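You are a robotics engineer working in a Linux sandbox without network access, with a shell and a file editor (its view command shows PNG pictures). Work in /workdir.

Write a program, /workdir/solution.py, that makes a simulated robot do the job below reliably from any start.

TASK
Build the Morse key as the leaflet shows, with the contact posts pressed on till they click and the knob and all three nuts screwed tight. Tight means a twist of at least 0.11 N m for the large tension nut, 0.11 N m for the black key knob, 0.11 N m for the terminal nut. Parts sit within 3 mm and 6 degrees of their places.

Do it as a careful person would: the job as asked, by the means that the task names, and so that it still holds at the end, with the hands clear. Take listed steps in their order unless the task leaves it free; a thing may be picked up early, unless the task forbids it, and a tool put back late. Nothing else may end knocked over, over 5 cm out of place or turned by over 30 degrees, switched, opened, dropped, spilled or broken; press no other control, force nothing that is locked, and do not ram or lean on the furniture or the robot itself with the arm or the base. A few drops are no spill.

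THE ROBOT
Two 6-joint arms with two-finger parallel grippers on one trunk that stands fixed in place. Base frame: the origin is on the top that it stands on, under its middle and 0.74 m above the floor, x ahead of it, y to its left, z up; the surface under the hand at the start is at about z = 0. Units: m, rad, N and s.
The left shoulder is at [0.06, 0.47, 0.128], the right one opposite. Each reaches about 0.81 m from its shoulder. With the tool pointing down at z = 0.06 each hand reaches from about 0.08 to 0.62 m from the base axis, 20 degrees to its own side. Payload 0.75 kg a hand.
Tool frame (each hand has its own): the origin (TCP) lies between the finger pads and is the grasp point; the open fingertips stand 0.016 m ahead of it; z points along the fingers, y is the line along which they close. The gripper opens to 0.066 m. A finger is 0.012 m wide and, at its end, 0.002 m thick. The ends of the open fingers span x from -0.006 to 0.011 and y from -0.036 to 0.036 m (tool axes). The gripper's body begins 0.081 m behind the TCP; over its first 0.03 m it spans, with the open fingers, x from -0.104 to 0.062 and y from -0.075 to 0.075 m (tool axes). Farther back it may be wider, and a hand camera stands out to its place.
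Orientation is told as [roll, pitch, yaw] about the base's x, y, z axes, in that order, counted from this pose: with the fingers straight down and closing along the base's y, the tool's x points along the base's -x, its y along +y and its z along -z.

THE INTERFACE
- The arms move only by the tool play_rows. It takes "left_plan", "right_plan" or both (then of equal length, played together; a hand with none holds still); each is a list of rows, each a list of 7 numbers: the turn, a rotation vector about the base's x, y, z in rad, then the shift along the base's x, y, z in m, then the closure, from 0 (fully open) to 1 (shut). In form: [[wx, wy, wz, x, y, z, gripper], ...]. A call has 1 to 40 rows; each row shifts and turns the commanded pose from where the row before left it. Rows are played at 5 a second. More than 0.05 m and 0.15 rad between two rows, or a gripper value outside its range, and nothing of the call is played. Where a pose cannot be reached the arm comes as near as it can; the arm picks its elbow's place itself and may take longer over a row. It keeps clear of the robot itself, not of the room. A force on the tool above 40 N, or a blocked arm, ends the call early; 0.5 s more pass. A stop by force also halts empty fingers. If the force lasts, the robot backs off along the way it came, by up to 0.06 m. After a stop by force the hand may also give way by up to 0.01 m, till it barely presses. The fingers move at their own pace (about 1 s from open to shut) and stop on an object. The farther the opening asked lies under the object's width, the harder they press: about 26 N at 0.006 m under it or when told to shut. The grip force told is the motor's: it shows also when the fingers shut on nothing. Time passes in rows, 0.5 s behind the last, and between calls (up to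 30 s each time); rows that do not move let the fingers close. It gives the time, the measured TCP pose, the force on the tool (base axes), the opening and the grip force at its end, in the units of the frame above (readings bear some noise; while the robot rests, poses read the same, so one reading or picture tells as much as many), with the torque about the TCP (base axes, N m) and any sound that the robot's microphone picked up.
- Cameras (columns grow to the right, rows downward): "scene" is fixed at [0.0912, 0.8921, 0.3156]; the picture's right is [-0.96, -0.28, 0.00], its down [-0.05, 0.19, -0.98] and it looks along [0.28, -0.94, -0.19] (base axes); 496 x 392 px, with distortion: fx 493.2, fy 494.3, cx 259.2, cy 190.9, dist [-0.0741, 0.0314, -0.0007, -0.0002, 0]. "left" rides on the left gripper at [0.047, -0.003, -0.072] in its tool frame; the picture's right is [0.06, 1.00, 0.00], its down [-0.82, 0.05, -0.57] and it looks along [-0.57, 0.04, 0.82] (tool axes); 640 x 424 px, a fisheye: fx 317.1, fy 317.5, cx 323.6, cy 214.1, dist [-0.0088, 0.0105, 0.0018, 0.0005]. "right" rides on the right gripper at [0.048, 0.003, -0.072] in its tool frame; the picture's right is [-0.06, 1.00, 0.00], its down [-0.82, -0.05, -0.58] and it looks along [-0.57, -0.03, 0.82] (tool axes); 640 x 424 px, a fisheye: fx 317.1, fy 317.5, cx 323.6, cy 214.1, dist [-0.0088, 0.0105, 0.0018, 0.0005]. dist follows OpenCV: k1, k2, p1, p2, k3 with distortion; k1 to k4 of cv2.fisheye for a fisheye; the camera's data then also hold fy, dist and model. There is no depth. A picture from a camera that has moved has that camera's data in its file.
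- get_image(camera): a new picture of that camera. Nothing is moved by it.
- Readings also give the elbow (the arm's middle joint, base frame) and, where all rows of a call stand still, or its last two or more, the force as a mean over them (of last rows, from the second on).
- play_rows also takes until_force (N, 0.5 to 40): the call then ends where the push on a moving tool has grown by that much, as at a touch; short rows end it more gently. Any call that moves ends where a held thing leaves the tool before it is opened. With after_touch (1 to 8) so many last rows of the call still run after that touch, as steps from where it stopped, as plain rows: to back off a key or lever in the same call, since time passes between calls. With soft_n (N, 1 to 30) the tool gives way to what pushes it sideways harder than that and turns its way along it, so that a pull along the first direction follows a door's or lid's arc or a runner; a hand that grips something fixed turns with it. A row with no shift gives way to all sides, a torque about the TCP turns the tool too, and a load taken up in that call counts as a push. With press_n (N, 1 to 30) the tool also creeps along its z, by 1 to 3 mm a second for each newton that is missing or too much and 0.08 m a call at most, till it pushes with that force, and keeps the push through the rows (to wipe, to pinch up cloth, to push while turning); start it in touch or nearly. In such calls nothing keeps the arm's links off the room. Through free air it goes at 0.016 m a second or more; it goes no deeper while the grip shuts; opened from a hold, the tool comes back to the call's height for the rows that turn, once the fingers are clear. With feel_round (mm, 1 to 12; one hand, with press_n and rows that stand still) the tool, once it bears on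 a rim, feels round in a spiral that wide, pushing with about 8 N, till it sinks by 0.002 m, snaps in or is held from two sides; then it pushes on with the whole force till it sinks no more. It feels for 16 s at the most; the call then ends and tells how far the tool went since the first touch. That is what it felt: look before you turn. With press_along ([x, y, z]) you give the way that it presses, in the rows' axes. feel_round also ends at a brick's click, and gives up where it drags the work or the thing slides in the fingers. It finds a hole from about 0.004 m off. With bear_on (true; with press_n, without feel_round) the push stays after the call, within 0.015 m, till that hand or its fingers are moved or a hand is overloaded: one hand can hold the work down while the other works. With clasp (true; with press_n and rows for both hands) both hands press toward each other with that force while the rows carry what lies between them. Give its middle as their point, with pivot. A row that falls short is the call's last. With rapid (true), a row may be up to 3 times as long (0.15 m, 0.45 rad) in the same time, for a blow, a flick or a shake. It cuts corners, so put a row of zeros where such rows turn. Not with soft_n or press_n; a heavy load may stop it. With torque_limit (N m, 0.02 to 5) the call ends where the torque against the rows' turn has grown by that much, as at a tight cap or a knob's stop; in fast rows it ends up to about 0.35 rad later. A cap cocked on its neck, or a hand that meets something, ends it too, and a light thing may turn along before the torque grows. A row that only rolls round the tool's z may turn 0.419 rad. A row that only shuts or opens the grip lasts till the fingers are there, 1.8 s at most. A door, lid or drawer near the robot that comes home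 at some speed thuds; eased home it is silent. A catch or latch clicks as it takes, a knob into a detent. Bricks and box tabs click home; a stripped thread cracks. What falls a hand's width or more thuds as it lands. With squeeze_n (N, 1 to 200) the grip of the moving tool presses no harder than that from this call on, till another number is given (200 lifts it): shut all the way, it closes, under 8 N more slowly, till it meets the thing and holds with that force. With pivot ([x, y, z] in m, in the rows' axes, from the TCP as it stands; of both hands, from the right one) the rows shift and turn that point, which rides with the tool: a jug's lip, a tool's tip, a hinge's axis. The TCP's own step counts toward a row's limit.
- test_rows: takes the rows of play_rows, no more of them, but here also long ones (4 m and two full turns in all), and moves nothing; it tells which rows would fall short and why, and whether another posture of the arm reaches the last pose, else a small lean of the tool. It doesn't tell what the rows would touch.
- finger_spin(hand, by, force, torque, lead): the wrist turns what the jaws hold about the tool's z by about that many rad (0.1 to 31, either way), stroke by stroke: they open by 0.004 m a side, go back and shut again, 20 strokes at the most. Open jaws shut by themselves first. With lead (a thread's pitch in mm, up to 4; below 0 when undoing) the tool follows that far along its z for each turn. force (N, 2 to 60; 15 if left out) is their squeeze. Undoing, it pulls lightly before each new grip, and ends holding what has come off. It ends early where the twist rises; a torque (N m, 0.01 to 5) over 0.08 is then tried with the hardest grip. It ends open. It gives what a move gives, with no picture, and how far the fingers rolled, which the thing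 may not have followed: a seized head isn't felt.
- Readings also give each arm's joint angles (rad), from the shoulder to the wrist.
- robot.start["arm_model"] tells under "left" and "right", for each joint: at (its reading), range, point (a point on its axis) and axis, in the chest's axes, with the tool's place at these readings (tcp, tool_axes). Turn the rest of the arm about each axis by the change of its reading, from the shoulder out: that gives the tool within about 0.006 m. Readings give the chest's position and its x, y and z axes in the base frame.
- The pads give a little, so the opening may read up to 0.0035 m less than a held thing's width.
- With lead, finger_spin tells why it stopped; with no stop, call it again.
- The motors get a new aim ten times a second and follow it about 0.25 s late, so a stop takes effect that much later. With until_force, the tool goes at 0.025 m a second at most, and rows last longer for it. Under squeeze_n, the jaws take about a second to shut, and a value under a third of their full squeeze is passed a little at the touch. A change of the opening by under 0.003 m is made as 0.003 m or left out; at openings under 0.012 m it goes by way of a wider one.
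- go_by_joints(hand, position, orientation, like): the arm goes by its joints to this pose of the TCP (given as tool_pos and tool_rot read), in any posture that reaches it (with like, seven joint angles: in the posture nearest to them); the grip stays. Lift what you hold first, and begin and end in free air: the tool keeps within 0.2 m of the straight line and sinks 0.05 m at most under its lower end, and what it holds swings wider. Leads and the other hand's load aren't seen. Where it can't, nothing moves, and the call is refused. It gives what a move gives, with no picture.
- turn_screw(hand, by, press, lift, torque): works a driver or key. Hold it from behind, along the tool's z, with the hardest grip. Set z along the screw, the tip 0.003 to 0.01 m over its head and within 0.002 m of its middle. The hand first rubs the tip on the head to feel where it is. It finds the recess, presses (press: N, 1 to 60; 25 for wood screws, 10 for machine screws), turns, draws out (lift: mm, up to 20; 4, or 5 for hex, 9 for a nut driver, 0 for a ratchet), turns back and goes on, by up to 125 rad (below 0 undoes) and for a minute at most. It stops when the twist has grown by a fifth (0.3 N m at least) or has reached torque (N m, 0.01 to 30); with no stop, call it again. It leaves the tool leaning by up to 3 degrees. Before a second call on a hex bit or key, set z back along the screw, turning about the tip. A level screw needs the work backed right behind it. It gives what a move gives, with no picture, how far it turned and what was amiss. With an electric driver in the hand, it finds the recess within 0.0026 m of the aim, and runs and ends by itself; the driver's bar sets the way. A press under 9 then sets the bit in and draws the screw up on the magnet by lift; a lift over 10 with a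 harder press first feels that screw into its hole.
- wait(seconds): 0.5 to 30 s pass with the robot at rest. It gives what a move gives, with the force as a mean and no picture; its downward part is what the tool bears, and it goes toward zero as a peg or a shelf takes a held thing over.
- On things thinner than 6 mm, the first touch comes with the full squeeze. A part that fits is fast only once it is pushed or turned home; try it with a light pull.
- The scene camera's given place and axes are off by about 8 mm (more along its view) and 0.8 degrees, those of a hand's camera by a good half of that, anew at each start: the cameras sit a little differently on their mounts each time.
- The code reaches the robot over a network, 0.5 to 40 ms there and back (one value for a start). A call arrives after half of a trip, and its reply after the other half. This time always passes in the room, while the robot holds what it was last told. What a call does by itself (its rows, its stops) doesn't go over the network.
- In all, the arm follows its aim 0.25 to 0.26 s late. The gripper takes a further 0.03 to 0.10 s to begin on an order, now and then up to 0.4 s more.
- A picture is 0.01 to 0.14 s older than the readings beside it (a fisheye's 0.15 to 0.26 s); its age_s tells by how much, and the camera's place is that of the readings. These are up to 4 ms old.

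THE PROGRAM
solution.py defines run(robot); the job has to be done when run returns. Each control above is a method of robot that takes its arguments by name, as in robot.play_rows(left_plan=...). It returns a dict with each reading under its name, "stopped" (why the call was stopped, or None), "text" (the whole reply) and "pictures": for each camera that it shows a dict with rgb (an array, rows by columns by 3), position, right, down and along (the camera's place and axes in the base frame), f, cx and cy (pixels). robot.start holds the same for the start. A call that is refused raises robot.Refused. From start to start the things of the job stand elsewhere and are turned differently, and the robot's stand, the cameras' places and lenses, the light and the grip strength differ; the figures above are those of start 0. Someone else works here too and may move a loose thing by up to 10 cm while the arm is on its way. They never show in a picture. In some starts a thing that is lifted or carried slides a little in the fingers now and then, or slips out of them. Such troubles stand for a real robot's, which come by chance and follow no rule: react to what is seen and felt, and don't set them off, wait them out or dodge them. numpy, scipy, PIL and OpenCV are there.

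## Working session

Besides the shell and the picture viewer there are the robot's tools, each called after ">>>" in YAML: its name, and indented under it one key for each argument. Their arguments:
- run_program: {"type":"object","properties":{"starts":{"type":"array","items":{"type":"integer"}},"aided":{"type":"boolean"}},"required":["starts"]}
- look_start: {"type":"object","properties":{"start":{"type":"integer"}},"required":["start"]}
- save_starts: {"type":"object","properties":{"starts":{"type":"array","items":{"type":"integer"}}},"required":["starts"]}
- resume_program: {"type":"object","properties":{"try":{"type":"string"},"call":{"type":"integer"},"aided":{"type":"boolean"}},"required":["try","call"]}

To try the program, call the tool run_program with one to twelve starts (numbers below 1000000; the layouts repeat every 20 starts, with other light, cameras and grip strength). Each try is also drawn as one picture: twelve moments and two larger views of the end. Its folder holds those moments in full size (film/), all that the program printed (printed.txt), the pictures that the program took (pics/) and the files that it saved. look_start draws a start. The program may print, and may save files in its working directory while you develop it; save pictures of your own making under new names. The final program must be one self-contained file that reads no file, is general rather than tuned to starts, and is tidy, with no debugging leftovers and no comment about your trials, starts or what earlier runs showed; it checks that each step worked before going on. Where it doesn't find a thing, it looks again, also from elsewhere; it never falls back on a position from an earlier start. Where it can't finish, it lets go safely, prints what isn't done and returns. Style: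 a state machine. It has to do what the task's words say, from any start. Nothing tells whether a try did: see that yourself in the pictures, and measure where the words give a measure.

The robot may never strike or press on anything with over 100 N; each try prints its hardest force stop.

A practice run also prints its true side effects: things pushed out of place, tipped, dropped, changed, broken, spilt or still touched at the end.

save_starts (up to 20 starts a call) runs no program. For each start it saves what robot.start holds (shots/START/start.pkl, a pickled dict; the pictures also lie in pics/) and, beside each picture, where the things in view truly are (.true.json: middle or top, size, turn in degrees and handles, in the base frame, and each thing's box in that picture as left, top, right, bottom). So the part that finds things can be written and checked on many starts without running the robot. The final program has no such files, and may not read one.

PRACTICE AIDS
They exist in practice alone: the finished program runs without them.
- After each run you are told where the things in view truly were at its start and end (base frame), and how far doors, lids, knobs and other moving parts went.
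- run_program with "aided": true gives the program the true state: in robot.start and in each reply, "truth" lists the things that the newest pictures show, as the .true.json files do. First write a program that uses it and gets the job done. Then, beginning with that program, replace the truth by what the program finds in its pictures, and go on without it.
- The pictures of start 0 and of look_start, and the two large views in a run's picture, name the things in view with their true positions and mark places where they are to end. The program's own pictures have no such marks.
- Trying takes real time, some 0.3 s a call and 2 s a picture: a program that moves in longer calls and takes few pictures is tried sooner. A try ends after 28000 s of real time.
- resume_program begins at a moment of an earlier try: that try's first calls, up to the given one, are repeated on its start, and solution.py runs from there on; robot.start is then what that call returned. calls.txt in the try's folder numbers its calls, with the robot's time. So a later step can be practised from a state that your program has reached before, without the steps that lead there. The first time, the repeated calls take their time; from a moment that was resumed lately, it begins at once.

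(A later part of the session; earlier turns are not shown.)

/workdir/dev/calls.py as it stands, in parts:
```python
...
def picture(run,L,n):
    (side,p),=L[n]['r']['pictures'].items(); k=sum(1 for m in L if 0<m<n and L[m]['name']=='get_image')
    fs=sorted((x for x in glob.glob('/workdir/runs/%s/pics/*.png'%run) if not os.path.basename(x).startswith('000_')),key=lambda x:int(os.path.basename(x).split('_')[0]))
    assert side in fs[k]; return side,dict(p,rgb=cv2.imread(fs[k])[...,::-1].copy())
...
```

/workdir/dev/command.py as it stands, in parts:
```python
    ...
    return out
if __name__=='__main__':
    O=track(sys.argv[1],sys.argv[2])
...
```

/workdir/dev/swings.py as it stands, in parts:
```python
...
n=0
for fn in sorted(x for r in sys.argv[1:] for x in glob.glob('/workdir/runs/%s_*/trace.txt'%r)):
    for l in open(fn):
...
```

>>> run_program:
  starts: [101,102,103,104,105,106,107,108,109,110,111,112]
  aided: false

```text
start 101: the program ran to its end; ended at 1562 s after 1092 calls; force stops 0; side effects: none; picture: runs/028_start101/film.png
truly, at the start (base frame, m): brass bearing cradle middle [0.438, 0.136, 0.027], turned 74.0 degrees; coil spring middle [0.297, -0.236, 0.02], turned 11.0 degrees; brass key lever middle [0.388, -0.361, 0.022], turned -32.0 degrees; white bush middle [0.165, -0.109, 0.007], turned 104.0 degrees; brown finger plate middle [0.38, -0.31, 0.02], turned -90.0 degrees; green collar middle [0.398, 0.213, 0.015], turned -169.0 degrees; red collar middle [0.199, -0.28, 0.015], turned -31.0 degrees; contact post middle [0.433, -0.002, 0.017], turned -95.0 degrees; contact post middle [0.472, 0.018, 0.007], turned -135.0 degrees; large tension nut middle [0.292, -0.185, 0.017], turned 28.0 degrees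; black key knob middle [0.29, -0.31, 0.024], turned -90.0 degrees; terminal nut middle [0.193, -0.031, 0.017], turned -147.0 degrees; terminal nut middle [0.217, 0.188, 0.017], turned 117.0 degrees; morse key base middle [0.32, -0.07, 0.043], turned -90.0 degrees; beige job board middle [0.32, -0.07, 0.012], turned -90.0 degrees; morse key leaflet middle [0.589, -0.074, 0.133], turned -90.0 degrees
truly, at the end (base frame, m): brass bearing cradle middle [0.329, -0.085, 0.045], turned -96.0 degrees; coil spring middle [0.301, -0.081, 0.038], turned 3.0 degrees; brass key lever middle [0.307, -0.082, 0.06], turned -97.0 degrees; white bush middle [0.301, -0.082, 0.062], turned -152.0 degrees; brown finger plate middle [0.246, -0.075, 0.06], turned -62.0 degrees; green collar middle [0.376, -0.052, 0.035], turned -58.0 degrees; red collar middle [0.368, -0.127, 0.035], turned -43.0 degrees; contact post middle [0.364, -0.089, 0.038], turned 109.0 degrees; contact post middle [0.273, -0.08, 0.038], turned 162.0 degrees; large tension nut middle [0.301, -0.082, 0.072], turned -43.0 degrees; black key knob middle [0.246, -0.075, 0.076], turned -118.0 degrees; terminal nut middle [0.376, -0.052, 0.046], turned 154.0 degrees; terminal nut middle [0.369, -0.127, 0.046], turned 68.0 degrees; duster middle [0.302, 0.401, 0.018], its own corners [[0.232, 0.376, 0.001], [0.18, 0.428, 0.007], [0.45, 0.406, 0.001], [0.328, 0.286, 0.001]], 28% lying open; morse key base middle [0.315, -0.084, 0.043], turned -96.0 degrees; beige job board middle [0.32, -0.071, 0.012], turned -90.0 degrees
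Setback: the contact post was not found.
Setback: the terminal nut could not be gripped for screwing.
The terminal nut is tight: 0.19 N m after 6.6 turns.
The terminal nut is tight: 0.20 N m after 6.2 turns.
Setback: the white bush could not be gripped.
Setback: the white bush could not be gripped.
The large tension nut is tight: 0.30 N m after 6.2 turns.
The black key knob is tight: 0.42 N m after 6.2 turns.
The Morse key is built.

start 102: the program ran to its end; ended at 1397 s after 1030 calls; force stops 0; side effects: none; picture: runs/028_start102/film.png
truly, at the start (base frame, m): brass bearing cradle middle [0.45, 0.123, 0.027], turned -101.0 degrees; coil spring middle [0.286, -0.168, 0.02], turned -158.0 degrees; brass key lever middle [0.432, -0.36, 0.022], turned 156.0 degrees; white bush middle [0.336, 0.2, 0.014], turned -172.0 degrees; brown finger plate middle [0.38, -0.31, 0.02], turned -90.0 degrees; green collar middle [0.158, 0.031, 0.005], turned 67.0 degrees; red collar middle [0.22, -0.162, 0.015], turned 47.0 degrees; contact post middle [0.433, -0.032, 0.017], turned -68.0 degrees; contact post middle [0.418, -0.257, 0.017], turned 10.0 degrees; large tension nut middle [0.282, 0.071, 0.017], turned -166.0 degrees; black key knob middle [0.31, -0.317, 0.024], turned -54.0 degrees; terminal nut middle [0.201, 0.096, 0.017], turned 60.0 degrees; terminal nut middle [0.237, 0.165, 0.017], turned -36.0 degrees; morse key base middle [0.32, -0.07, 0.043], turned -90.0 degrees; beige job board middle [0.32, -0.07, 0.012], turned -90.0 degrees; morse key leaflet middle [0.593, -0.039, 0.133], turned -88.0 degrees
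truly, at the end (base frame, m): brass bearing cradle middle [0.329, -0.081, 0.045], turned -90.0 degrees; coil spring middle [0.3, -0.081, 0.038], turned 180.0 degrees; brass key lever middle [0.306, -0.081, 0.06], turned -90.0 degrees; white bush middle [0.301, -0.081, 0.062], turned -10.0 degrees; brown finger plate middle [0.244, -0.082, 0.06], turned -71.0 degrees; green collar middle [0.373, -0.042, 0.035], turned 72.0 degrees; red collar middle [0.373, -0.117, 0.035], turned 29.0 degrees; contact post middle [0.273, -0.081, 0.038], turned 104.0 degrees; contact post middle [0.365, -0.08, 0.038], turned -17.0 degrees; large tension nut middle [0.301, -0.081, 0.072], turned 123.0 degrees; black key knob middle [0.244, -0.081, 0.077], turned -51.0 degrees; terminal nut middle [0.373, -0.118, 0.046], turned -161.0 degrees; terminal nut middle [0.373, -0.042, 0.046], turned -12.0 degrees; duster middle [0.302, 0.401, 0.018], its own corners [[0.232, 0.376, 0.001], [0.18, 0.428, 0.007], [0.45, 0.407, 0.001], [0.328, 0.286, 0.001]], 28% lying open; morse key base middle [0.315, -0.081, 0.043], turned -89.0 degrees; beige job board middle [0.32, -0.07, 0.012], turned -90.0 degrees
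Setback: the contact post did not click.
Setback: the contact post did not click.
Setback: the brass bearing cradle slipped from the fingers.
Setback: the terminal nut could not be gripped for screwing.
The terminal nut is tight: 0.16 N m after 6.3 turns.
The terminal nut is tight: 0.15 N m after 6.2 turns.
The large tension nut is tight: 0.17 N m after 6.1 turns.
The black key knob is tight: 0.33 N m after 6.1 turns.
The Morse key is built.

start 103: the program ran to its end; ended at 1539 s after 1193 calls; force stops 0; side effects: none; picture: runs/028_start103/film.png
truly, at the start (base frame, m): brass bearing cradle middle [0.494, -0.047, 0.027], turned 51.0 degrees; coil spring middle [0.344, -0.171, 0.02], turned 153.0 degrees; brass key lever middle [0.362, -0.245, 0.03], turned -90.0 degrees; white bush middle [0.465, 0.181, 0.014], turned -20.0 degrees; brown finger plate middle [0.43, -0.31, 0.02], turned -90.0 degrees; green collar middle [0.469, 0.241, 0.007], turned 1.0 degrees; red collar middle [0.269, -0.235, 0.015], turned -69.0 degrees; contact post middle [0.486, -0.099, 0.017], turned 67.0 degrees; contact post middle [0.489, -0.189, 0.017], turned -121.0 degrees; large tension nut middle [0.38, -0.175, 0.017], turned -90.0 degrees; black key knob middle [0.34, -0.31, 0.024], turned -90.0 degrees; terminal nut middle [0.301, 0.073, 0.017], turned -54.0 degrees; terminal nut middle [0.236, -0.015, 0.017], turned 100.0 degrees; morse key base middle [0.37, -0.07, 0.043], turned -90.0 degrees; beige job board middle [0.37, -0.07, 0.012], turned -90.0 degrees; morse key leaflet middle [0.638, -0.04, 0.133], turned -91.0 degrees
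truly, at the end (base frame, m): brass bearing cradle middle [0.383, -0.075, 0.045], turned -91.0 degrees; coil spring middle [0.355, -0.073, 0.038], turned 132.0 degrees; brass key lever middle [0.361, -0.074, 0.06], turned -92.0 degrees; white bush middle [0.354, -0.074, 0.062], turned -172.0 degrees; brown finger plate middle [0.299, -0.072, 0.06], turned -58.0 degrees; green collar middle [0.427, -0.037, 0.035], turned 33.0 degrees; red collar middle [0.427, -0.114, 0.035], turned -72.0 degrees; contact post middle [0.327, -0.074, 0.038], turned -98.0 degrees; contact post middle [0.419, -0.075, 0.038], turned -60.0 degrees; large tension nut middle [0.355, -0.074, 0.072], turned -138.0 degrees; black key knob middle [0.299, -0.072, 0.077], turned -87.0 degrees; terminal nut middle [0.426, -0.114, 0.046], turned -85.0 degrees; terminal nut middle [0.427, -0.038, 0.046], turned 66.0 degrees; duster middle [0.352, 0.401, 0.018], its own corners [[0.282, 0.376, 0.001], [0.23, 0.428, 0.007], [0.5, 0.407, 0.001], [0.378, 0.286, 0.001]], 28% lying open; morse key base middle [0.369, -0.075, 0.043], turned -91.0 degrees; beige job board middle [0.37, -0.07, 0.012], turned -90.0 degrees
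Setback: the contact post did not click.
Setback: the contact post did not click.
Setback: the red collar was not found.
The terminal nut is tight: 0.14 N m after 6.5 turns.
The terminal nut is tight: 0.14 N m after 6.5 turns.
The large tension nut is tight: 0.20 N m after 6.1 turns.
The black key knob is tight: 0.28 N m after 6.1 turns.
The Morse key is built.

start 104: the program ran to its end; ended at 1474 s after 1075 calls; force stops 0; side effects: none; picture: runs/028_start104/film.png
truly, at the start (base frame, m): brass bearing cradle middle [0.455, 0.136, 0.027], turned -73.0 degrees; coil spring middle [0.297, 0.201, 0.02], turned -179.0 degrees; brass key lever middle [0.468, -0.303, 0.025], turned 163.0 degrees; white bush middle [0.334, 0.175, 0.014], turned -54.0 degrees; brown finger plate middle [0.43, -0.31, 0.02], turned -90.0 degrees; green collar middle [0.373, 0.203, 0.015], turned -178.0 degrees; red collar middle [0.302, -0.275, 0.015], turned 127.0 degrees; contact post middle [0.483, -0.032, 0.017], turned 148.0 degrees; contact post middle [0.485, -0.201, 0.017], turned 66.0 degrees; large tension nut middle [0.24, 0.049, 0.017], turned -166.0 degrees; black key knob middle [0.363, -0.211, 0.024], turned -165.0 degrees; terminal nut middle [0.249, -0.099, 0.017], turned 55.0 degrees; terminal nut middle [0.198, -0.032, 0.007], turned 124.0 degrees; morse key base middle [0.37, -0.07, 0.043], turned -90.0 degrees; beige job board middle [0.37, -0.07, 0.012], turned -90.0 degrees; duster middle [0.352, 0.401, 0.018], its own corners [[0.282, 0.376, 0.001], [0.23, 0.428, 0.007], [0.5, 0.407, 0.001], [0.378, 0.286, 0.001]], 28% lying open
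truly, at the end (base frame, m): brass bearing cradle middle [0.382, -0.073, 0.045], turned 90.0 degrees; coil spring middle [0.353, -0.072, 0.038], turned 123.0 degrees; brass key lever middle [0.36, -0.072, 0.06], turned -91.0 degrees; white bush middle [0.354, -0.073, 0.062], turned 124.0 degrees; brown finger plate middle [0.297, -0.071, 0.06], turned -86.0 degrees; contact post middle [0.326, -0.073, 0.038], turned 95.0 degrees; large tension nut middle [0.354, -0.073, 0.072], turned 118.0 degrees; black key knob middle [0.298, -0.071, 0.076], turned 148.0 degrees; terminal nut middle [0.426, -0.111, 0.046], turned -4.0 degrees; terminal nut middle [0.426, -0.035, 0.046], turned 11.0 degrees; duster middle [0.352, 0.401, 0.018], its own corners [[0.282, 0.376, 0.001], [0.23, 0.428, 0.007], [0.5, 0.407, 0.001], [0.378, 0.286, 0.001]], 28% lying open; morse key base middle [0.368, -0.073, 0.043], turned -90.0 degrees; beige job board middle [0.37, -0.07, 0.012], turned -90.0 degrees
Setback: the contact post slid in the fingers.
The terminal nut is tight: 0.21 N m after 6.1 turns.
The terminal nut is tight: 0.16 N m after 6.2 turns.
The large tension nut is tight: 0.16 N m after 6.1 turns.
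The black key knob is tight: 0.37 N m after 6.2 turns.
The Morse key is built.

start 105: the program ran to its end; ended at 1314 s after 989 calls; force stops 0; side effects: none; picture: runs/028_start105/film.png
truly, at the start (base frame, m): brass bearing cradle middle [0.379, 0.148, 0.027], turned 61.0 degrees; coil spring middle [0.303, 0.133, 0.02], turned -58.0 degrees; brass key lever middle [0.312, -0.245, 0.03], turned -90.0 degrees; white bush middle [0.277, 0.2, 0.014], turned -74.0 degrees; brown finger plate middle [0.38, -0.31, 0.02], turned -90.0 degrees; green collar middle [0.281, 0.066, 0.015], turned -95.0 degrees; red collar middle [0.157, -0.149, 0.005], turned 160.0 degrees; contact post middle [0.469, -0.192, 0.01], turned 12.0 degrees; contact post middle [0.491, -0.129, 0.007], turned -22.0 degrees; large tension nut middle [0.184, -0.059, 0.017], turned 28.0 degrees; black key knob middle [0.445, -0.315, 0.024], turned 16.0 degrees; terminal nut middle [0.233, 0.075, 0.017], turned 87.0 degrees; terminal nut middle [0.216, -0.1, 0.017], turned -61.0 degrees; morse key base middle [0.32, -0.07, 0.043], turned -90.0 degrees; beige job board middle [0.32, -0.07, 0.012], turned -90.0 degrees; morse key leaflet middle [0.599, -0.072, 0.133], turned -90.0 degrees
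truly, at the end (base frame, m): brass bearing cradle middle [0.33, -0.083, 0.045], turned -91.0 degrees; coil spring middle [0.302, -0.081, 0.038], turned -69.0 degrees; brass key lever middle [0.308, -0.083, 0.06], turned -91.0 degrees; white bush middle [0.302, -0.083, 0.062], turned 87.0 degrees; brown finger plate middle [0.247, -0.082, 0.06], turned -70.0 degrees; red collar middle [0.373, -0.122, 0.035], turned 125.0 degrees; contact post middle [0.274, -0.081, 0.038], turned 161.0 degrees; contact post middle [0.366, -0.084, 0.038], turned 143.0 degrees; large tension nut middle [0.302, -0.082, 0.072], turned -4.0 degrees; black key knob middle [0.246, -0.082, 0.076], turned 24.0 degrees; terminal nut middle [0.375, -0.046, 0.046], turned 38.0 degrees; terminal nut middle [0.373, -0.122, 0.046], turned -128.0 degrees; duster middle [0.302, 0.401, 0.018], its own corners [[0.232, 0.376, 0.001], [0.18, 0.428, 0.007], [0.45, 0.406, 0.001], [0.328, 0.286, 0.001]], 28% lying open; morse key base middle [0.316, -0.082, 0.043], turned -92.0 degrees; beige job board middle [0.32, -0.07, 0.012], turned -90.0 degrees
The terminal nut is tight: 0.16 N m after 6.2 turns.
The terminal nut is tight: 0.18 N m after 6.1 turns.
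The large tension nut is tight: 0.29 N m after 6.2 turns.
The black key knob is tight: 0.25 N m after 6.1 turns.
The Morse key is built.

start 106: the program ran to its end; ended at 1637 s after 1188 calls; force stops 0; side effects: none; picture: runs/028_start106/film.png
truly, at the start (base frame, m): brass bearing cradle middle [0.439, 0.149, 0.027], turned -132.0 degrees; coil spring middle [0.309, -0.221, 0.02], turned 128.0 degrees; brass key lever middle [0.424, -0.312, 0.022], turned -3.0 degrees; white bush middle [0.189, 0.127, 0.014], turned 92.0 degrees; brown finger plate middle [0.38, -0.31, 0.02], turned -90.0 degrees; green collar middle [0.225, 0.18, 0.015], turned -34.0 degrees; red collar middle [0.257, -0.369, 0.015], turned 140.0 degrees; contact post middle [0.47, -0.002, 0.007], turned -10.0 degrees; contact post middle [0.438, -0.049, 0.017], turned -146.0 degrees; large tension nut middle [0.295, -0.164, 0.017], turned -176.0 degrees; black key knob middle [0.297, -0.292, 0.024], turned -75.0 degrees; terminal nut middle [0.198, -0.039, 0.017], turned 2.0 degrees; terminal nut middle [0.16, 0.084, 0.008], turned 90.0 degrees; morse key base middle [0.32, -0.07, 0.043], turned -90.0 degrees; beige job board middle [0.32, -0.07, 0.012], turned -90.0 degrees; morse key leaflet middle [0.585, -0.07, 0.133], turned -90.0 degrees
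truly, at the end (base frame, m): brass bearing cradle middle [0.33, -0.089, 0.045], turned 92.0 degrees; coil spring middle [0.301, -0.09, 0.038], turned 98.0 degrees; brass key lever middle [0.308, -0.09, 0.06], turned -88.0 degrees; white bush middle [0.302, -0.09, 0.062], turned 179.0 degrees; brown finger plate middle [0.247, -0.092, 0.06], turned -68.0 degrees; green collar middle [0.372, -0.05, 0.035], turned 9.0 degrees; red collar middle [0.375, -0.125, 0.035], turned -149.0 degrees; contact post middle [0.274, -0.091, 0.038], turned -148.0 degrees; contact post middle [0.366, -0.088, 0.038], turned 143.0 degrees; large tension nut middle [0.302, -0.09, 0.072], turned 128.0 degrees; black key knob middle [0.246, -0.092, 0.076], turned -77.0 degrees; terminal nut middle [0.375, -0.125, 0.046], turned -56.0 degrees; terminal nut middle [0.373, -0.049, 0.046], turned 160.0 degrees; duster middle [0.302, 0.401, 0.018], its own corners [[0.232, 0.376, 0.001], [0.18, 0.428, 0.007], [0.45, 0.406, 0.001], [0.328, 0.286, 0.001]], 28% lying open; morse key base middle [0.316, -0.089, 0.043], turned -88.0 degrees; beige job board middle [0.319, -0.07, 0.012], turned -90.0 degrees
Setback: the contact post could not be gripped.
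Setback: the terminal nut could not be gripped for screwing.
Setback: the terminal nut jammed.
The terminal nut is tight: 0.17 N m after 6.4 turns.
Setback: the terminal nut was not where it had been seen.
Setback: the terminal nut was not found.
The terminal nut is tight: 0.24 N m after 6.2 turns.
The large tension nut is tight: 0.23 N m after 6.1 turns.
The black key knob is tight: 0.28 N m after 6.1 turns.
The Morse key is built.

start 107: the program ran to its end; ended at 1568 s after 1124 calls; force stops 0; side effects: none; picture: runs/028_start107/film.png
truly, at the start (base frame, m): brass bearing cradle middle [0.476, 0.083, 0.027], turned 95.0 degrees; coil spring middle [0.252, -0.008, 0.02], turned 149.0 degrees; brass key lever middle [0.362, -0.145, 0.03], turned -90.0 degrees; white bush middle [0.295, 0.31, 0.014], turned 143.0 degrees; brown finger plate middle [0.43, -0.21, 0.02], turned -90.0 degrees; green collar middle [0.251, 0.277, 0.015], turned 86.0 degrees; red collar middle [0.251, -0.177, 0.015], turned 123.0 degrees; contact post middle [0.425, 0.203, 0.017], turned -40.0 degrees; contact post middle [0.504, -0.075, 0.017], turned -152.0 degrees; large tension nut middle [0.433, -0.265, 0.017], turned -128.0 degrees; black key knob middle [0.368, -0.207, 0.024], turned 177.0 degrees; terminal nut middle [0.353, 0.25, 0.017], turned -165.0 degrees; terminal nut middle [0.374, 0.285, 0.017], turned -4.0 degrees; morse key base middle [0.37, 0.03, 0.043], turned -90.0 degrees; beige job board middle [0.37, 0.03, 0.012], turned -90.0 degrees; morse key leaflet middle [0.643, 0.025, 0.133], turned -88.0 degrees
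truly, at the end (base frame, m): brass bearing cradle middle [0.381, 0.031, 0.045], turned 86.0 degrees; coil spring middle [0.352, 0.031, 0.038], turned -177.0 degrees; brass key lever middle [0.359, 0.033, 0.06], turned -95.0 degrees; white bush middle [0.352, 0.032, 0.062], turned 154.0 degrees; brown finger plate middle [0.297, 0.038, 0.06], turned -85.0 degrees; green collar middle [0.427, 0.065, 0.035], turned 74.0 degrees; red collar middle [0.422, -0.01, 0.035], turned 112.0 degrees; contact post middle [0.325, 0.034, 0.038], turned 50.0 degrees; contact post middle [0.416, 0.028, 0.038], turned -145.0 degrees; large tension nut middle [0.352, 0.032, 0.072], turned -159.0 degrees; black key knob middle [0.297, 0.038, 0.077], turned 165.0 degrees; terminal nut middle [0.422, -0.011, 0.046], turned -78.0 degrees; duster middle [0.352, 0.501, 0.018], its own corners [[0.282, 0.476, 0.001], [0.23, 0.528, 0.007], [0.5, 0.506, 0.001], [0.378, 0.386, 0.001]], 28% lying open; morse key base middle [0.366, 0.031, 0.043], turned -94.0 degrees; beige job board middle [0.37, 0.03, 0.012], turned -90.0 degrees
Setback: the contact post did not go onto its pin.
Setback: the contact post did not go onto its pin.
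Setback: the contact post was not seen on its pin.
The terminal nut is tight: 0.19 N m after 6.2 turns.
The terminal nut is tight: 0.20 N m after 6.2 turns.
The large tension nut is tight: 0.18 N m after 6.2 turns.
The black key knob is tight: 0.29 N m after 6.1 turns.
The Morse key is built.

start 108: the program ran to its end; ended at 1396 s after 1070 calls; force stops 0; side effects: none; picture: runs/028_start108/film.png
truly, at the start (base frame, m): brass bearing cradle middle [0.421, 0.159, 0.027], turned -20.0 degrees; coil spring middle [0.195, 0.275, 0.02], turned 150.0 degrees; brass key lever middle [0.312, -0.145, 0.03], turned -90.0 degrees; white bush middle [0.272, 0.258, 0.014], turned -26.0 degrees; brown finger plate middle [0.38, -0.21, 0.02], turned -90.0 degrees; green collar middle [0.392, 0.34, 0.005], turned 176.0 degrees; red collar middle [0.226, -0.212, 0.015], turned -76.0 degrees; contact post middle [0.478, 0.106, 0.007], turned 3.0 degrees; contact post middle [0.415, -0.142, 0.017], turned -42.0 degrees; large tension nut middle [0.165, 0.084, 0.01], turned -81.0 degrees; black key knob middle [0.286, -0.241, 0.024], turned 75.0 degrees; terminal nut middle [0.323, 0.142, 0.017], turned -30.0 degrees; terminal nut middle [0.276, -0.097, 0.017], turned 144.0 degrees; morse key base middle [0.32, 0.03, 0.043], turned -90.0 degrees; beige job board middle [0.32, 0.03, 0.012], turned -90.0 degrees; morse key leaflet middle [0.587, -0.006, 0.133], turned -89.0 degrees
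truly, at the end (base frame, m): brass bearing cradle middle [0.329, 0.028, 0.045], turned 90.0 degrees; coil spring middle [0.3, 0.028, 0.038], turned 110.0 degrees; brass key lever middle [0.307, 0.028, 0.06], turned -91.0 degrees; white bush middle [0.3, 0.027, 0.062], turned -1.0 degrees; brown finger plate middle [0.246, 0.029, 0.06], turned -81.0 degrees; green collar middle [0.372, 0.065, 0.035], turned -146.0 degrees; red collar middle [0.372, -0.01, 0.035], turned -75.0 degrees; contact post middle [0.365, 0.027, 0.038], turned 96.0 degrees; contact post middle [0.273, 0.028, 0.038], turned -99.0 degrees; large tension nut middle [0.301, 0.028, 0.072], turned -143.0 degrees; black key knob middle [0.245, 0.029, 0.076], turned 18.0 degrees; terminal nut middle [0.373, 0.065, 0.046], turned -69.0 degrees; terminal nut middle [0.372, -0.011, 0.046], turned 74.0 degrees; duster middle [0.302, 0.501, 0.018], its own corners [[0.232, 0.476, 0.001], [0.18, 0.528, 0.007], [0.45, 0.507, 0.001], [0.328, 0.386, 0.001]], 28% lying open; morse key base middle [0.315, 0.028, 0.043], turned -90.0 degrees; beige job board middle [0.32, 0.03, 0.012], turned -90.0 degrees
The terminal nut is tight: 0.19 N m after 6.2 turns.
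Setback: the terminal nut was not found.
The terminal nut is tight: 0.17 N m after 6.2 turns.
The large tension nut is tight: 0.18 N m after 6.2 turns.
The black key knob is tight: 0.30 N m after 6.2 turns.
The Morse key is built.

start 109: the program ran to its end; ended at 1406 s after 1020 calls; force stops 0; side effects: none; picture: runs/028_start109/film.png
truly, at the start (base frame, m): brass bearing cradle middle [0.433, 0.095, 0.027], turned 84.0 degrees; coil spring middle [0.352, 0.012, 0.02], turned 6.0 degrees; brass key lever middle [0.366, -0.249, 0.022], turned 110.0 degrees; white bush middle [0.445, 0.197, 0.004], turned -160.0 degrees; brown finger plate middle [0.43, -0.36, 0.02], turned -90.0 degrees; green collar middle [0.238, 0.104, 0.015], turned -153.0 degrees; red collar middle [0.247, -0.269, 0.015], turned -64.0 degrees; contact post middle [0.5, -0.194, 0.017], turned 162.0 degrees; contact post middle [0.497, -0.012, 0.017], turned -86.0 degrees; large tension nut middle [0.244, -0.126, 0.017], turned 74.0 degrees; black key knob middle [0.448, -0.411, 0.024], turned 115.0 degrees; terminal nut middle [0.491, 0.128, 0.017], turned -140.0 degrees; terminal nut middle [0.237, -0.017, 0.017], turned 73.0 degrees; morse key base middle [0.37, -0.12, 0.043], turned -90.0 degrees; beige job board middle [0.37, -0.12, 0.012], turned -90.0 degrees; duster middle [0.352, 0.351, 0.018], its own corners [[0.282, 0.326, 0.001], [0.23, 0.378, 0.007], [0.5, 0.357, 0.001], [0.378, 0.236, 0.001]], 28% lying open
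truly, at the end (base frame, m): brass bearing cradle middle [0.378, -0.128, 0.045], turned -90.0 degrees; coil spring middle [0.35, -0.127, 0.038], turned -47.0 degrees; brass key lever middle [0.356, -0.127, 0.06], turned -92.0 degrees; white bush middle [0.35, -0.128, 0.062], turned -145.0 degrees; brown finger plate middle [0.294, -0.126, 0.06], turned -92.0 degrees; green collar middle [0.422, -0.091, 0.035], turned 175.0 degrees; red collar middle [0.422, -0.166, 0.035], turned -73.0 degrees; contact post middle [0.322, -0.128, 0.038], turned -91.0 degrees; contact post middle [0.414, -0.129, 0.038], turned -92.0 degrees; large tension nut middle [0.35, -0.128, 0.072], turned 80.0 degrees; black key knob middle [0.294, -0.126, 0.077], turned 148.0 degrees; terminal nut middle [0.422, -0.167, 0.046], turned 164.0 degrees; terminal nut middle [0.422, -0.091, 0.046], turned 11.0 degrees; duster middle [0.352, 0.351, 0.018], its own corners [[0.282, 0.326, 0.001], [0.23, 0.378, 0.007], [0.5, 0.357, 0.001], [0.378, 0.236, 0.001]], 28% lying open; morse key base middle [0.364, -0.128, 0.043], turned -90.0 degrees; beige job board middle [0.37, -0.12, 0.012], turned -90.0 degrees
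Setback: the contact post slipped from the fingers.
The terminal nut is tight: 0.18 N m after 6.0 turns.
The terminal nut is tight: 0.15 N m after 6.3 turns.
The large tension nut is tight: 0.20 N m after 6.1 turns.
The black key knob is tight: 0.35 N m after 6.1 turns.
The Morse key is built.

start 110: the program ran to its end; ended at 1360 s after 1048 calls; force stops 0; side effects: none; picture: runs/028_start110/film.png
truly, at the start (base frame, m): brass bearing cradle middle [0.396, 0.216, 0.027], turned -90.0 degrees; coil spring middle [0.252, 0.148, 0.02], turned -53.0 degrees; brass key lever middle [0.469, -0.28, 0.02], turned 55.0 degrees; white bush middle [0.257, 0.084, 0.014], turned -96.0 degrees; brown finger plate middle [0.43, -0.21, 0.02], turned -90.0 degrees; green collar middle [0.356, 0.112, 0.015], turned -123.0 degrees; red collar middle [0.218, -0.039, 0.007], turned 90.0 degrees; contact post middle [0.473, -0.089, 0.017], turned 134.0 degrees; contact post middle [0.474, 0.041, 0.017], turned 58.0 degrees; large tension nut middle [0.35, -0.086, 0.017], turned -117.0 degrees; black key knob middle [0.359, -0.212, 0.024], turned 120.0 degrees; terminal nut middle [0.345, 0.186, 0.017], turned 108.0 degrees; terminal nut middle [0.305, 0.309, 0.017], turned 71.0 degrees; morse key base middle [0.37, 0.03, 0.043], turned -90.0 degrees; beige job board middle [0.37, 0.03, 0.012], turned -90.0 degrees; morse key leaflet middle [0.634, 0.088, 0.133], turned -93.0 degrees
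truly, at the end (base frame, m): brass bearing cradle middle [0.381, 0.048, 0.045], turned -88.0 degrees; coil spring middle [0.353, 0.047, 0.038], turned -10.0 degrees; brass key lever middle [0.359, 0.046, 0.06], turned -89.0 degrees; white bush middle [0.352, 0.047, 0.062], turned -86.0 degrees; brown finger plate middle [0.297, 0.045, 0.06], turned -78.0 degrees; green collar middle [0.423, 0.087, 0.035], turned -120.0 degrees; red collar middle [0.426, 0.011, 0.035], turned 22.0 degrees; contact post middle [0.417, 0.049, 0.038], turned -117.0 degrees; contact post middle [0.325, 0.046, 0.038], turned 87.0 degrees; large tension nut middle [0.353, 0.047, 0.072], turned -67.0 degrees; black key knob middle [0.297, 0.045, 0.076], turned 86.0 degrees; terminal nut middle [0.423, 0.087, 0.046], turned 68.0 degrees; terminal nut middle [0.426, 0.012, 0.046], turned -37.0 degrees; duster middle [0.352, 0.501, 0.018], its own corners [[0.282, 0.476, 0.001], [0.23, 0.528, 0.007], [0.5, 0.507, 0.001], [0.378, 0.386, 0.001]], 28% lying open; morse key base middle [0.367, 0.048, 0.043], turned -88.0 degrees; beige job board middle [0.37, 0.031, 0.012], turned -90.0 degrees
Setback: the terminal nut did not go onto its pin.
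The terminal nut is tight: 0.22 N m after 6.1 turns.
The terminal nut is tight: 0.19 N m after 6.1 turns.
The large tension nut is tight: 0.26 N m after 6.8 turns.
The black key knob is tight: 0.36 N m after 6.2 turns.
The Morse key is built.

start 111: the program ran to its end; ended at 1395 s after 1024 calls; force stops 0; side effects: none; picture: runs/028_start111/film.png
truly, at the start (base frame, m): brass bearing cradle middle [0.337, 0.07, 0.027], turned -156.0 degrees; coil spring middle [0.204, -0.037, 0.02], turned 127.0 degrees; brass key lever middle [0.415, -0.336, 0.022], turned 171.0 degrees; white bush middle [0.158, 0.048, 0.004], turned 135.0 degrees; brown finger plate middle [0.38, -0.31, 0.02], turned -90.0 degrees; green collar middle [0.169, 0.142, 0.007], turned -78.0 degrees; red collar middle [0.258, -0.289, 0.015], turned -177.0 degrees; contact post middle [0.418, 0.058, 0.017], turned 1.0 degrees; contact post middle [0.478, 0.129, 0.01], turned -4.0 degrees; large tension nut middle [0.23, 0.144, 0.017], turned 177.0 degrees; black key knob middle [0.307, -0.247, 0.024], turned -154.0 degrees; terminal nut middle [0.449, 0.208, 0.017], turned -85.0 degrees; terminal nut middle [0.383, 0.202, 0.017], turned 8.0 degrees; morse key base middle [0.32, -0.07, 0.043], turned -90.0 degrees; beige job board middle [0.32, -0.07, 0.012], turned -90.0 degrees; morse key leaflet middle [0.585, -0.07, 0.133], turned -90.0 degrees
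truly, at the end (base frame, m): brass bearing cradle middle [0.331, -0.083, 0.045], turned -95.0 degrees; coil spring middle [0.302, -0.08, 0.038], turned 74.0 degrees; brass key lever middle [0.309, -0.081, 0.06], turned -96.0 degrees; white bush middle [0.302, -0.081, 0.062], turned 140.0 degrees; brown finger plate middle [0.248, -0.074, 0.06], turned -73.0 degrees; green collar middle [0.378, -0.049, 0.035], turned 165.0 degrees; red collar middle [0.37, -0.126, 0.035], turned -172.0 degrees; contact post middle [0.366, -0.087, 0.038], turned 147.0 degrees; contact post middle [0.275, -0.079, 0.038], turned -75.0 degrees; large tension nut middle [0.302, -0.081, 0.072], turned 67.0 degrees; black key knob middle [0.247, -0.074, 0.077], turned -170.0 degrees; terminal nut middle [0.378, -0.05, 0.046], turned -158.0 degrees; terminal nut middle [0.371, -0.125, 0.046], turned -81.0 degrees; duster middle [0.302, 0.401, 0.018], its own corners [[0.232, 0.376, 0.001], [0.18, 0.428, 0.007], [0.45, 0.406, 0.001], [0.328, 0.286, 0.001]], 28% lying open; morse key base middle [0.316, -0.082, 0.043], turned -95.0 degrees; beige job board middle [0.32, -0.07, 0.012], turned -90.0 degrees
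The terminal nut is tight: 0.16 N m after 6.1 turns.
The terminal nut is tight: 0.23 N m after 6.2 turns.
The large tension nut is tight: 0.22 N m after 6.2 turns.
The black key knob is tight: 0.32 N m after 6.1 turns.
The Morse key is built.

start 112: the program ran to its end; ended at 1560 s after 1148 calls; force stops 0; side effects: none; picture: runs/028_start112/film.png
truly, at the start (base frame, m): brass bearing cradle middle [0.494, 0.026, 0.027], turned -177.0 degrees; coil spring middle [0.335, 0.413, 0.006], turned -6.0 degrees; brass key lever middle [0.362, -0.095, 0.03], turned -90.0 degrees; white bush middle [0.321, 0.286, 0.014], turned 126.0 degrees; brown finger plate middle [0.43, -0.16, 0.02], turned -90.0 degrees; green collar middle [0.422, 0.392, 0.007], turned 139.0 degrees; red collar middle [0.271, -0.064, 0.015], turned -4.0 degrees; contact post middle [0.407, 0.192, 0.017], turned 0.0 degrees; contact post middle [0.446, 0.155, 0.017], turned -43.0 degrees; large tension nut middle [0.502, -0.166, 0.017], turned -90.0 degrees; black key knob middle [0.534, -0.237, 0.014], turned 7.0 degrees; terminal nut middle [0.286, 0.276, 0.017], turned -160.0 degrees; terminal nut middle [0.232, 0.269, 0.017], turned 165.0 degrees; morse key base middle [0.37, 0.08, 0.043], turned -90.0 degrees; beige job board middle [0.37, 0.08, 0.012], turned -90.0 degrees; morse key leaflet middle [0.635, 0.08, 0.133], turned -90.0 degrees
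truly, at the end (base frame, m): brass bearing cradle middle [0.383, 0.084, 0.045], turned -90.0 degrees; coil spring middle [0.354, 0.084, 0.038], turned 102.0 degrees; brass key lever middle [0.361, 0.084, 0.06], turned -91.0 degrees; brown finger plate middle [0.3, 0.086, 0.06], turned -69.0 degrees; green collar middle [0.426, 0.123, 0.035], turned -108.0 degrees; red collar middle [0.428, 0.048, 0.035], turned 16.0 degrees; contact post middle [0.419, 0.085, 0.038], turned -138.0 degrees; contact post middle [0.327, 0.083, 0.038], turned -113.0 degrees; large tension nut middle [0.355, 0.084, 0.072], turned -26.0 degrees; black key knob middle [0.299, 0.086, 0.077], turned -165.0 degrees; terminal nut middle [0.428, 0.048, 0.046], turned 177.0 degrees; terminal nut middle [0.426, 0.124, 0.046], turned 143.0 degrees; duster middle [0.352, 0.551, 0.018], its own corners [[0.282, 0.526, 0.001], [0.23, 0.578, 0.007], [0.5, 0.556, 0.001], [0.378, 0.436, 0.001]], 28% lying open; morse key base middle [0.369, 0.084, 0.043], turned -89.0 degrees; beige job board middle [0.37, 0.08, 0.012], turned -90.0 degrees
Setback: the contact post did not click.
Setback: the contact post did not click.
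Setback: the coil spring slid in the fingers.
Setback: the brass bearing cradle could not be gripped.
The terminal nut is tight: 0.15 N m after 6.2 turns.
The terminal nut is tight: 0.14 N m after 6.5 turns.
The large tension nut is tight: 0.23 N m after 6.1 turns.
The black key knob is tight: 0.23 N m after 6.2 turns.
The Morse key is built.
```

```bash
cd /workdir; ls runs/028_start104 runs/028_start104/film; python - <<'E'
from PIL import Image
print(Image.open('/workdir/runs/028_start104/film.png').size)
E
head -c 600 runs/028_start104/printed.txt; head -5 runs/028_start104/calls.txt; ls runs/028_start104/pics | tail -5; ls runs/028_start104/pics | wc -l
```

```text
runs/028_start104:
calls.txt
film
film.png
pics
printed.txt
solution.py

runs/028_start104/film:
00_0s.png
01_37s.png
02_117s.png
03_170s.png
04_240s.png
05_347s.png
06_533s.png
07_737s.png
08_910s.png
09_1062s.png
10_1313s.png
11_1474s.png
(1280, 1000)
Setback: the contact post slid in the fingers.
The terminal nut is tight: 0.21 N m after 6.1 turns.
The terminal nut is tight: 0.16 N m after 6.2 turns.
The large tension nut is tight: 0.16 N m after 6.1 turns.
The black key knob is tight: 0.37 N m after 6.2 turns.
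The Morse key is built.
1 2.0 s play_rows
2 3.9 s play_rows
3 4.0 s get_image
4 4.0 s get_image
5 6.8 s play_rows
993_right.png
996_right.json
996_right.png
998_right.json
998_right.png
324
```

View /workdir/runs/028_start104/film.png

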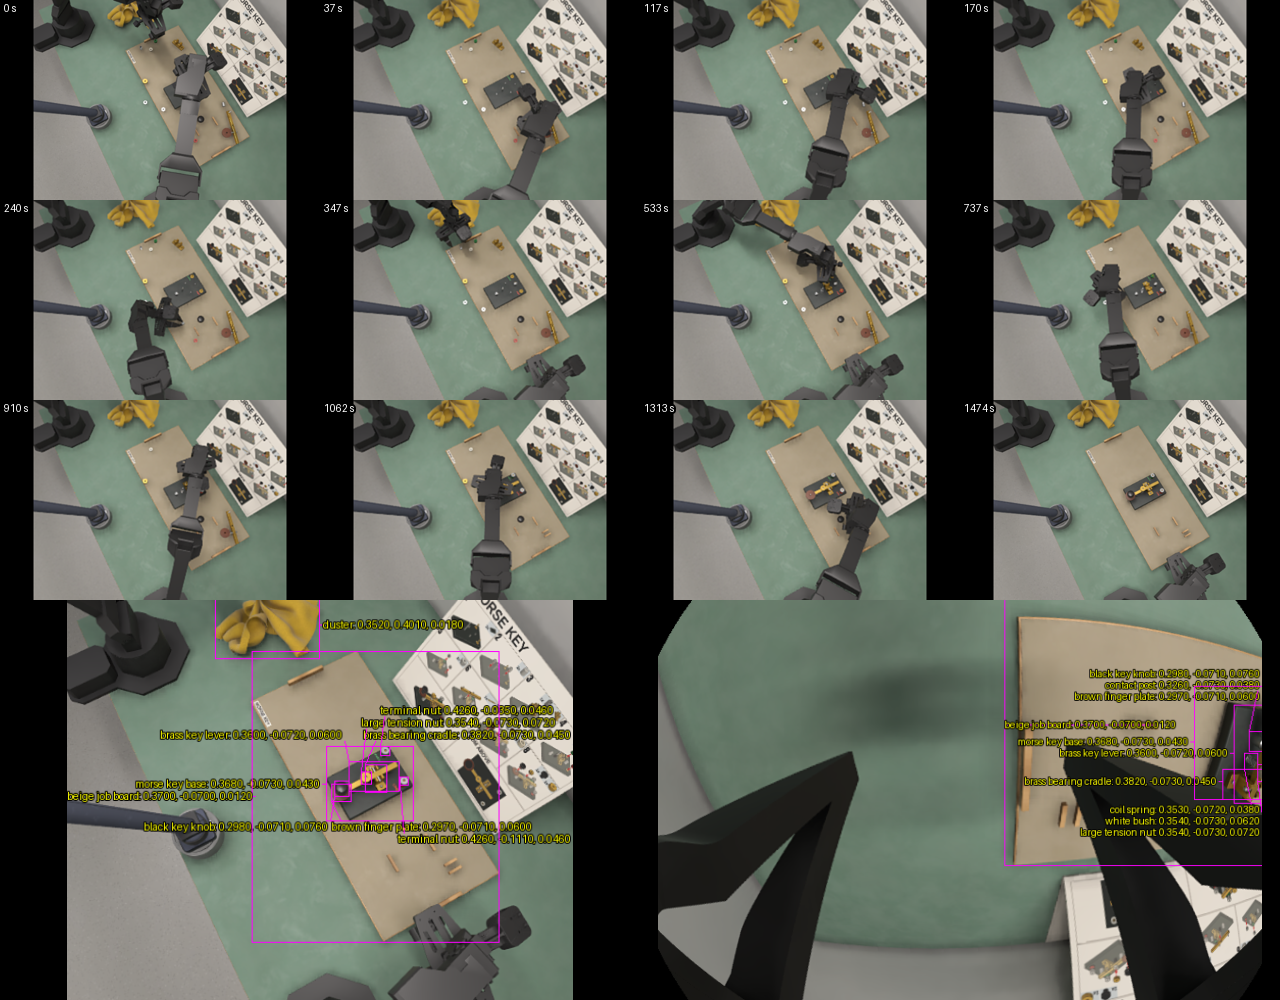

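```bash
cd /workdir; cat > dev/ends.py <<'E'
"""ends.py NNN: the last hand picture of each try."""
import sys,glob,os,cv2,numpy as np
ims=[]
for d in sorted(glob.glob('/workdir/runs/%s_*'%sys.argv[1])):
    fs=sorted(glob.glob(d+'/pics/*.png'),key=lambda x:int(os.path.basename(x).split('_')[0]))
    im=cv2.imread(fs[-int(sys.argv[2]) if len(sys.argv)>2 else -1])[:330,110:550].astype(np.float32)
    im=np.uint8(np.clip(255*(im/np.percentile(im,99))**.7,0,255)); cv2.putText(im,d.split('start')[1],(5,20),0,.7,(0,255,255),2); ims.append(im)
ims+=[0*ims[0]]*(-len(ims)%4)
cv2.imwrite('/workdir/tmp/ends.png',np.vstack([np.hstack(ims[i:i+4]) for i in range(0,len(ims),4)]))
E
python dev/ends.py 028
```

```text
(no output)
```

View /workdir/tmp/ends.png

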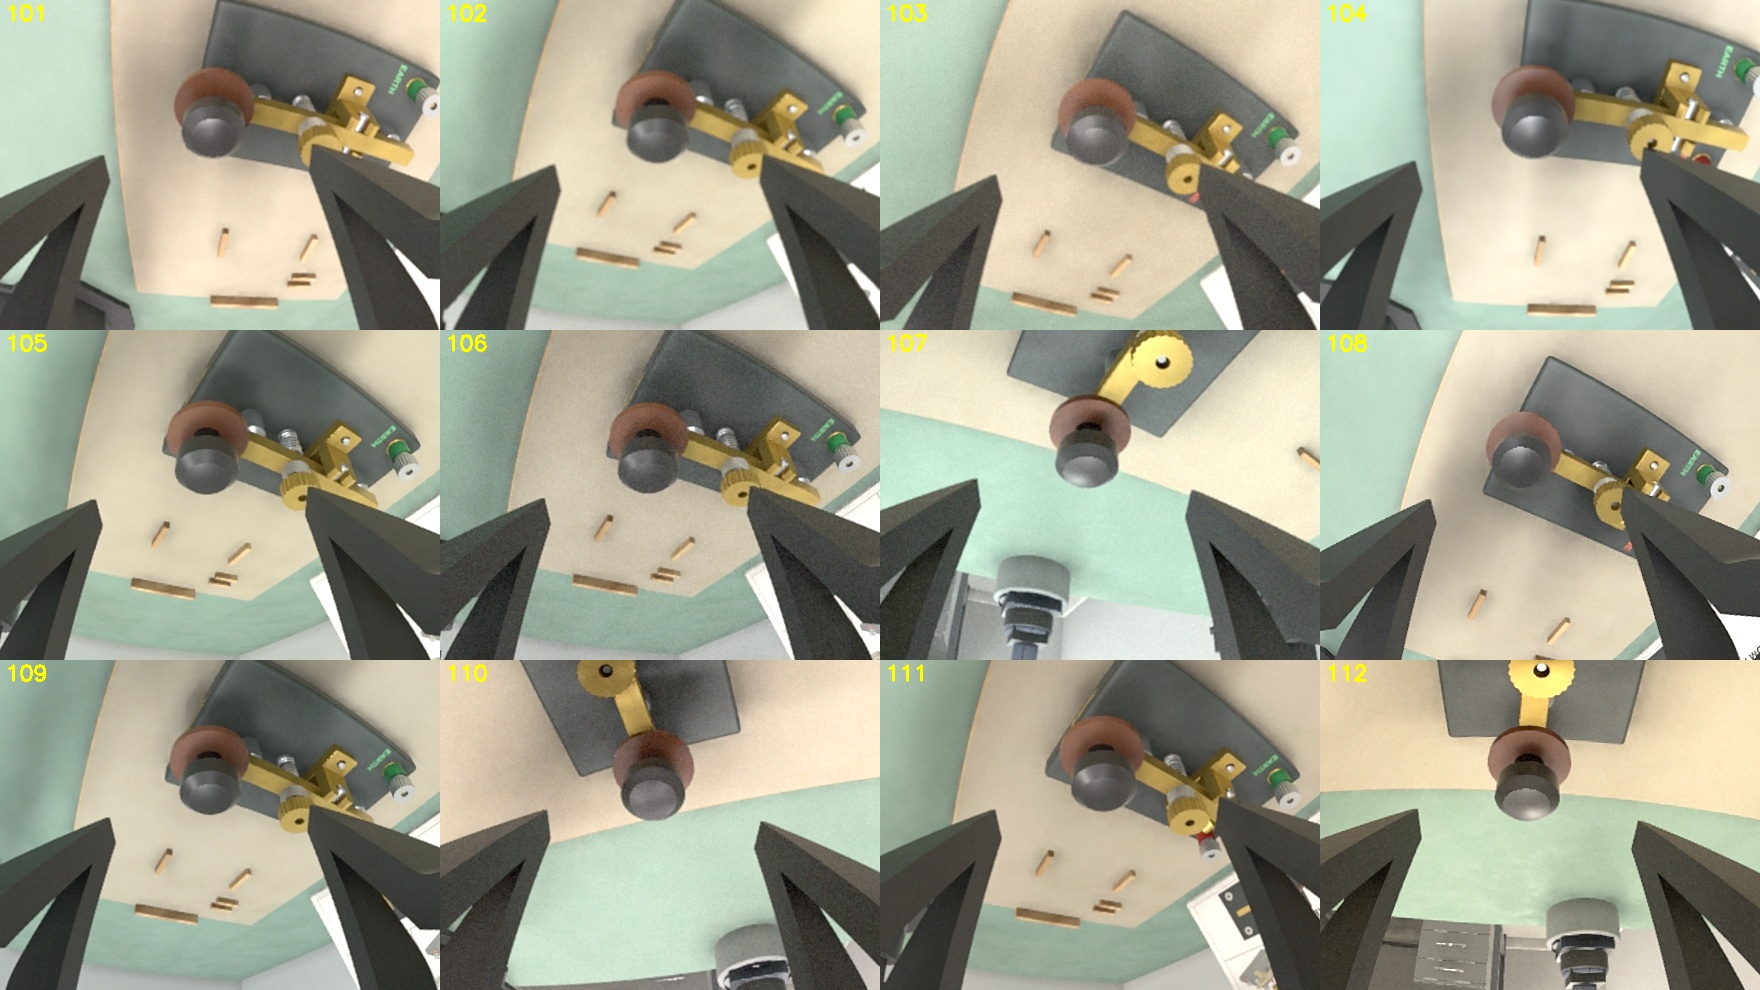

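```bash
cd /workdir; grep -h -B12 "jammed" runs/027_*/trace.txt | cut -c1-260; grep -v -E "play_rows$|get_image$" runs/028_start106/calls.txt | head; cat > dev/sheet.py <<'E'
"""sheet.py run a b [cols]: crops of the hand pictures a..b of a try."""
import sys,glob,os,cv2,numpy as np
def sheet(items,cols=5,k=.75):
    ims=[]
    for fn in items:
        im=cv2.imread(fn)[20:340,130:530].astype(np.float32); im=cv2.resize(np.uint8(np.clip(255*(im/np.percentile(im,99))**.7,0,255)),None,fx=k,fy=k,interpolation=cv2.INTER_AREA)
        cv2.putText(im,fn.split('start')[1].split('/')[0]+':'+os.path.basename(fn)[:-4],(5,15),0,.5,(0,0,255),1); ims.append(im)
    ims+=[0*ims[0]]*(-len(ims)%cols); cv2.imwrite('/workdir/tmp/sheet.png',np.vstack([np.hstack(ims[i:i+cols]) for i in range(0,len(ims),cols)]))
def files(run): return sorted(glob.glob('/workdir/runs/%s/pics/*.png'%run),key=lambda x:int(os.path.basename(x).split('_')[0]))
if __name__=='__main__':
    sheet(files(sys.argv[1])[int(sys.argv[2]):int(sys.argv[3]):int(sys.argv[4]) if len(sys.argv)>4 else 1])
E
python dev/sheet.py 028_start107 24 54
```

```text
   roll 0.41 tw 0.03 gap 15.1 [-0.0 -1.6 -0.3] at 5.47 lag 8
   roll 0.41 tw 0.04 gap 15.1 [-0.5 -1.6 -0.1] at 5.54 lag 12
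   roll 0.41 tw 0.05 gap 15.1 [-1.1 -0.6 0.0] at 5.60 lag 13
   roll 0.41 tw 0.07 gap 15.1 [-1.0 0.2 0.1] at 5.67 lag 10
   roll 0.41 tw 0.02 gap 15.1 [-0.8 1.1 -0.1] at 5.73 lag 12
   roll 0.41 tw -0.06 gap 15.1 [-0.9 0.9 -0.1] at 5.80 lag 5
   roll 0.41 tw 0.01 gap 15.1 [-1.2 1.5 -0.1] at 5.86 lag 8
   roll 0.41 tw -0.00 gap 15.1 [-0.2 1.5 -0.2] at 5.93 lag 5
   roll 0.41 tw 0.09 gap 15.1 [-0.1 1.1 -0.0] at 5.99 lag 15
   roll 0.41 tw 0.02 gap 13.7 [-0.5 2.6 0.6] at 6.06 lag 6
   !!409 stopped in row 2 (right hand): the held thing left the tool; the commanded pose is now the measured one
   roll 0.41 tw -0.02 gap 0.0 [-1.8 4.8 1.1] at 6.12 lag 0
   SETBACK the terminal nut jammed
```

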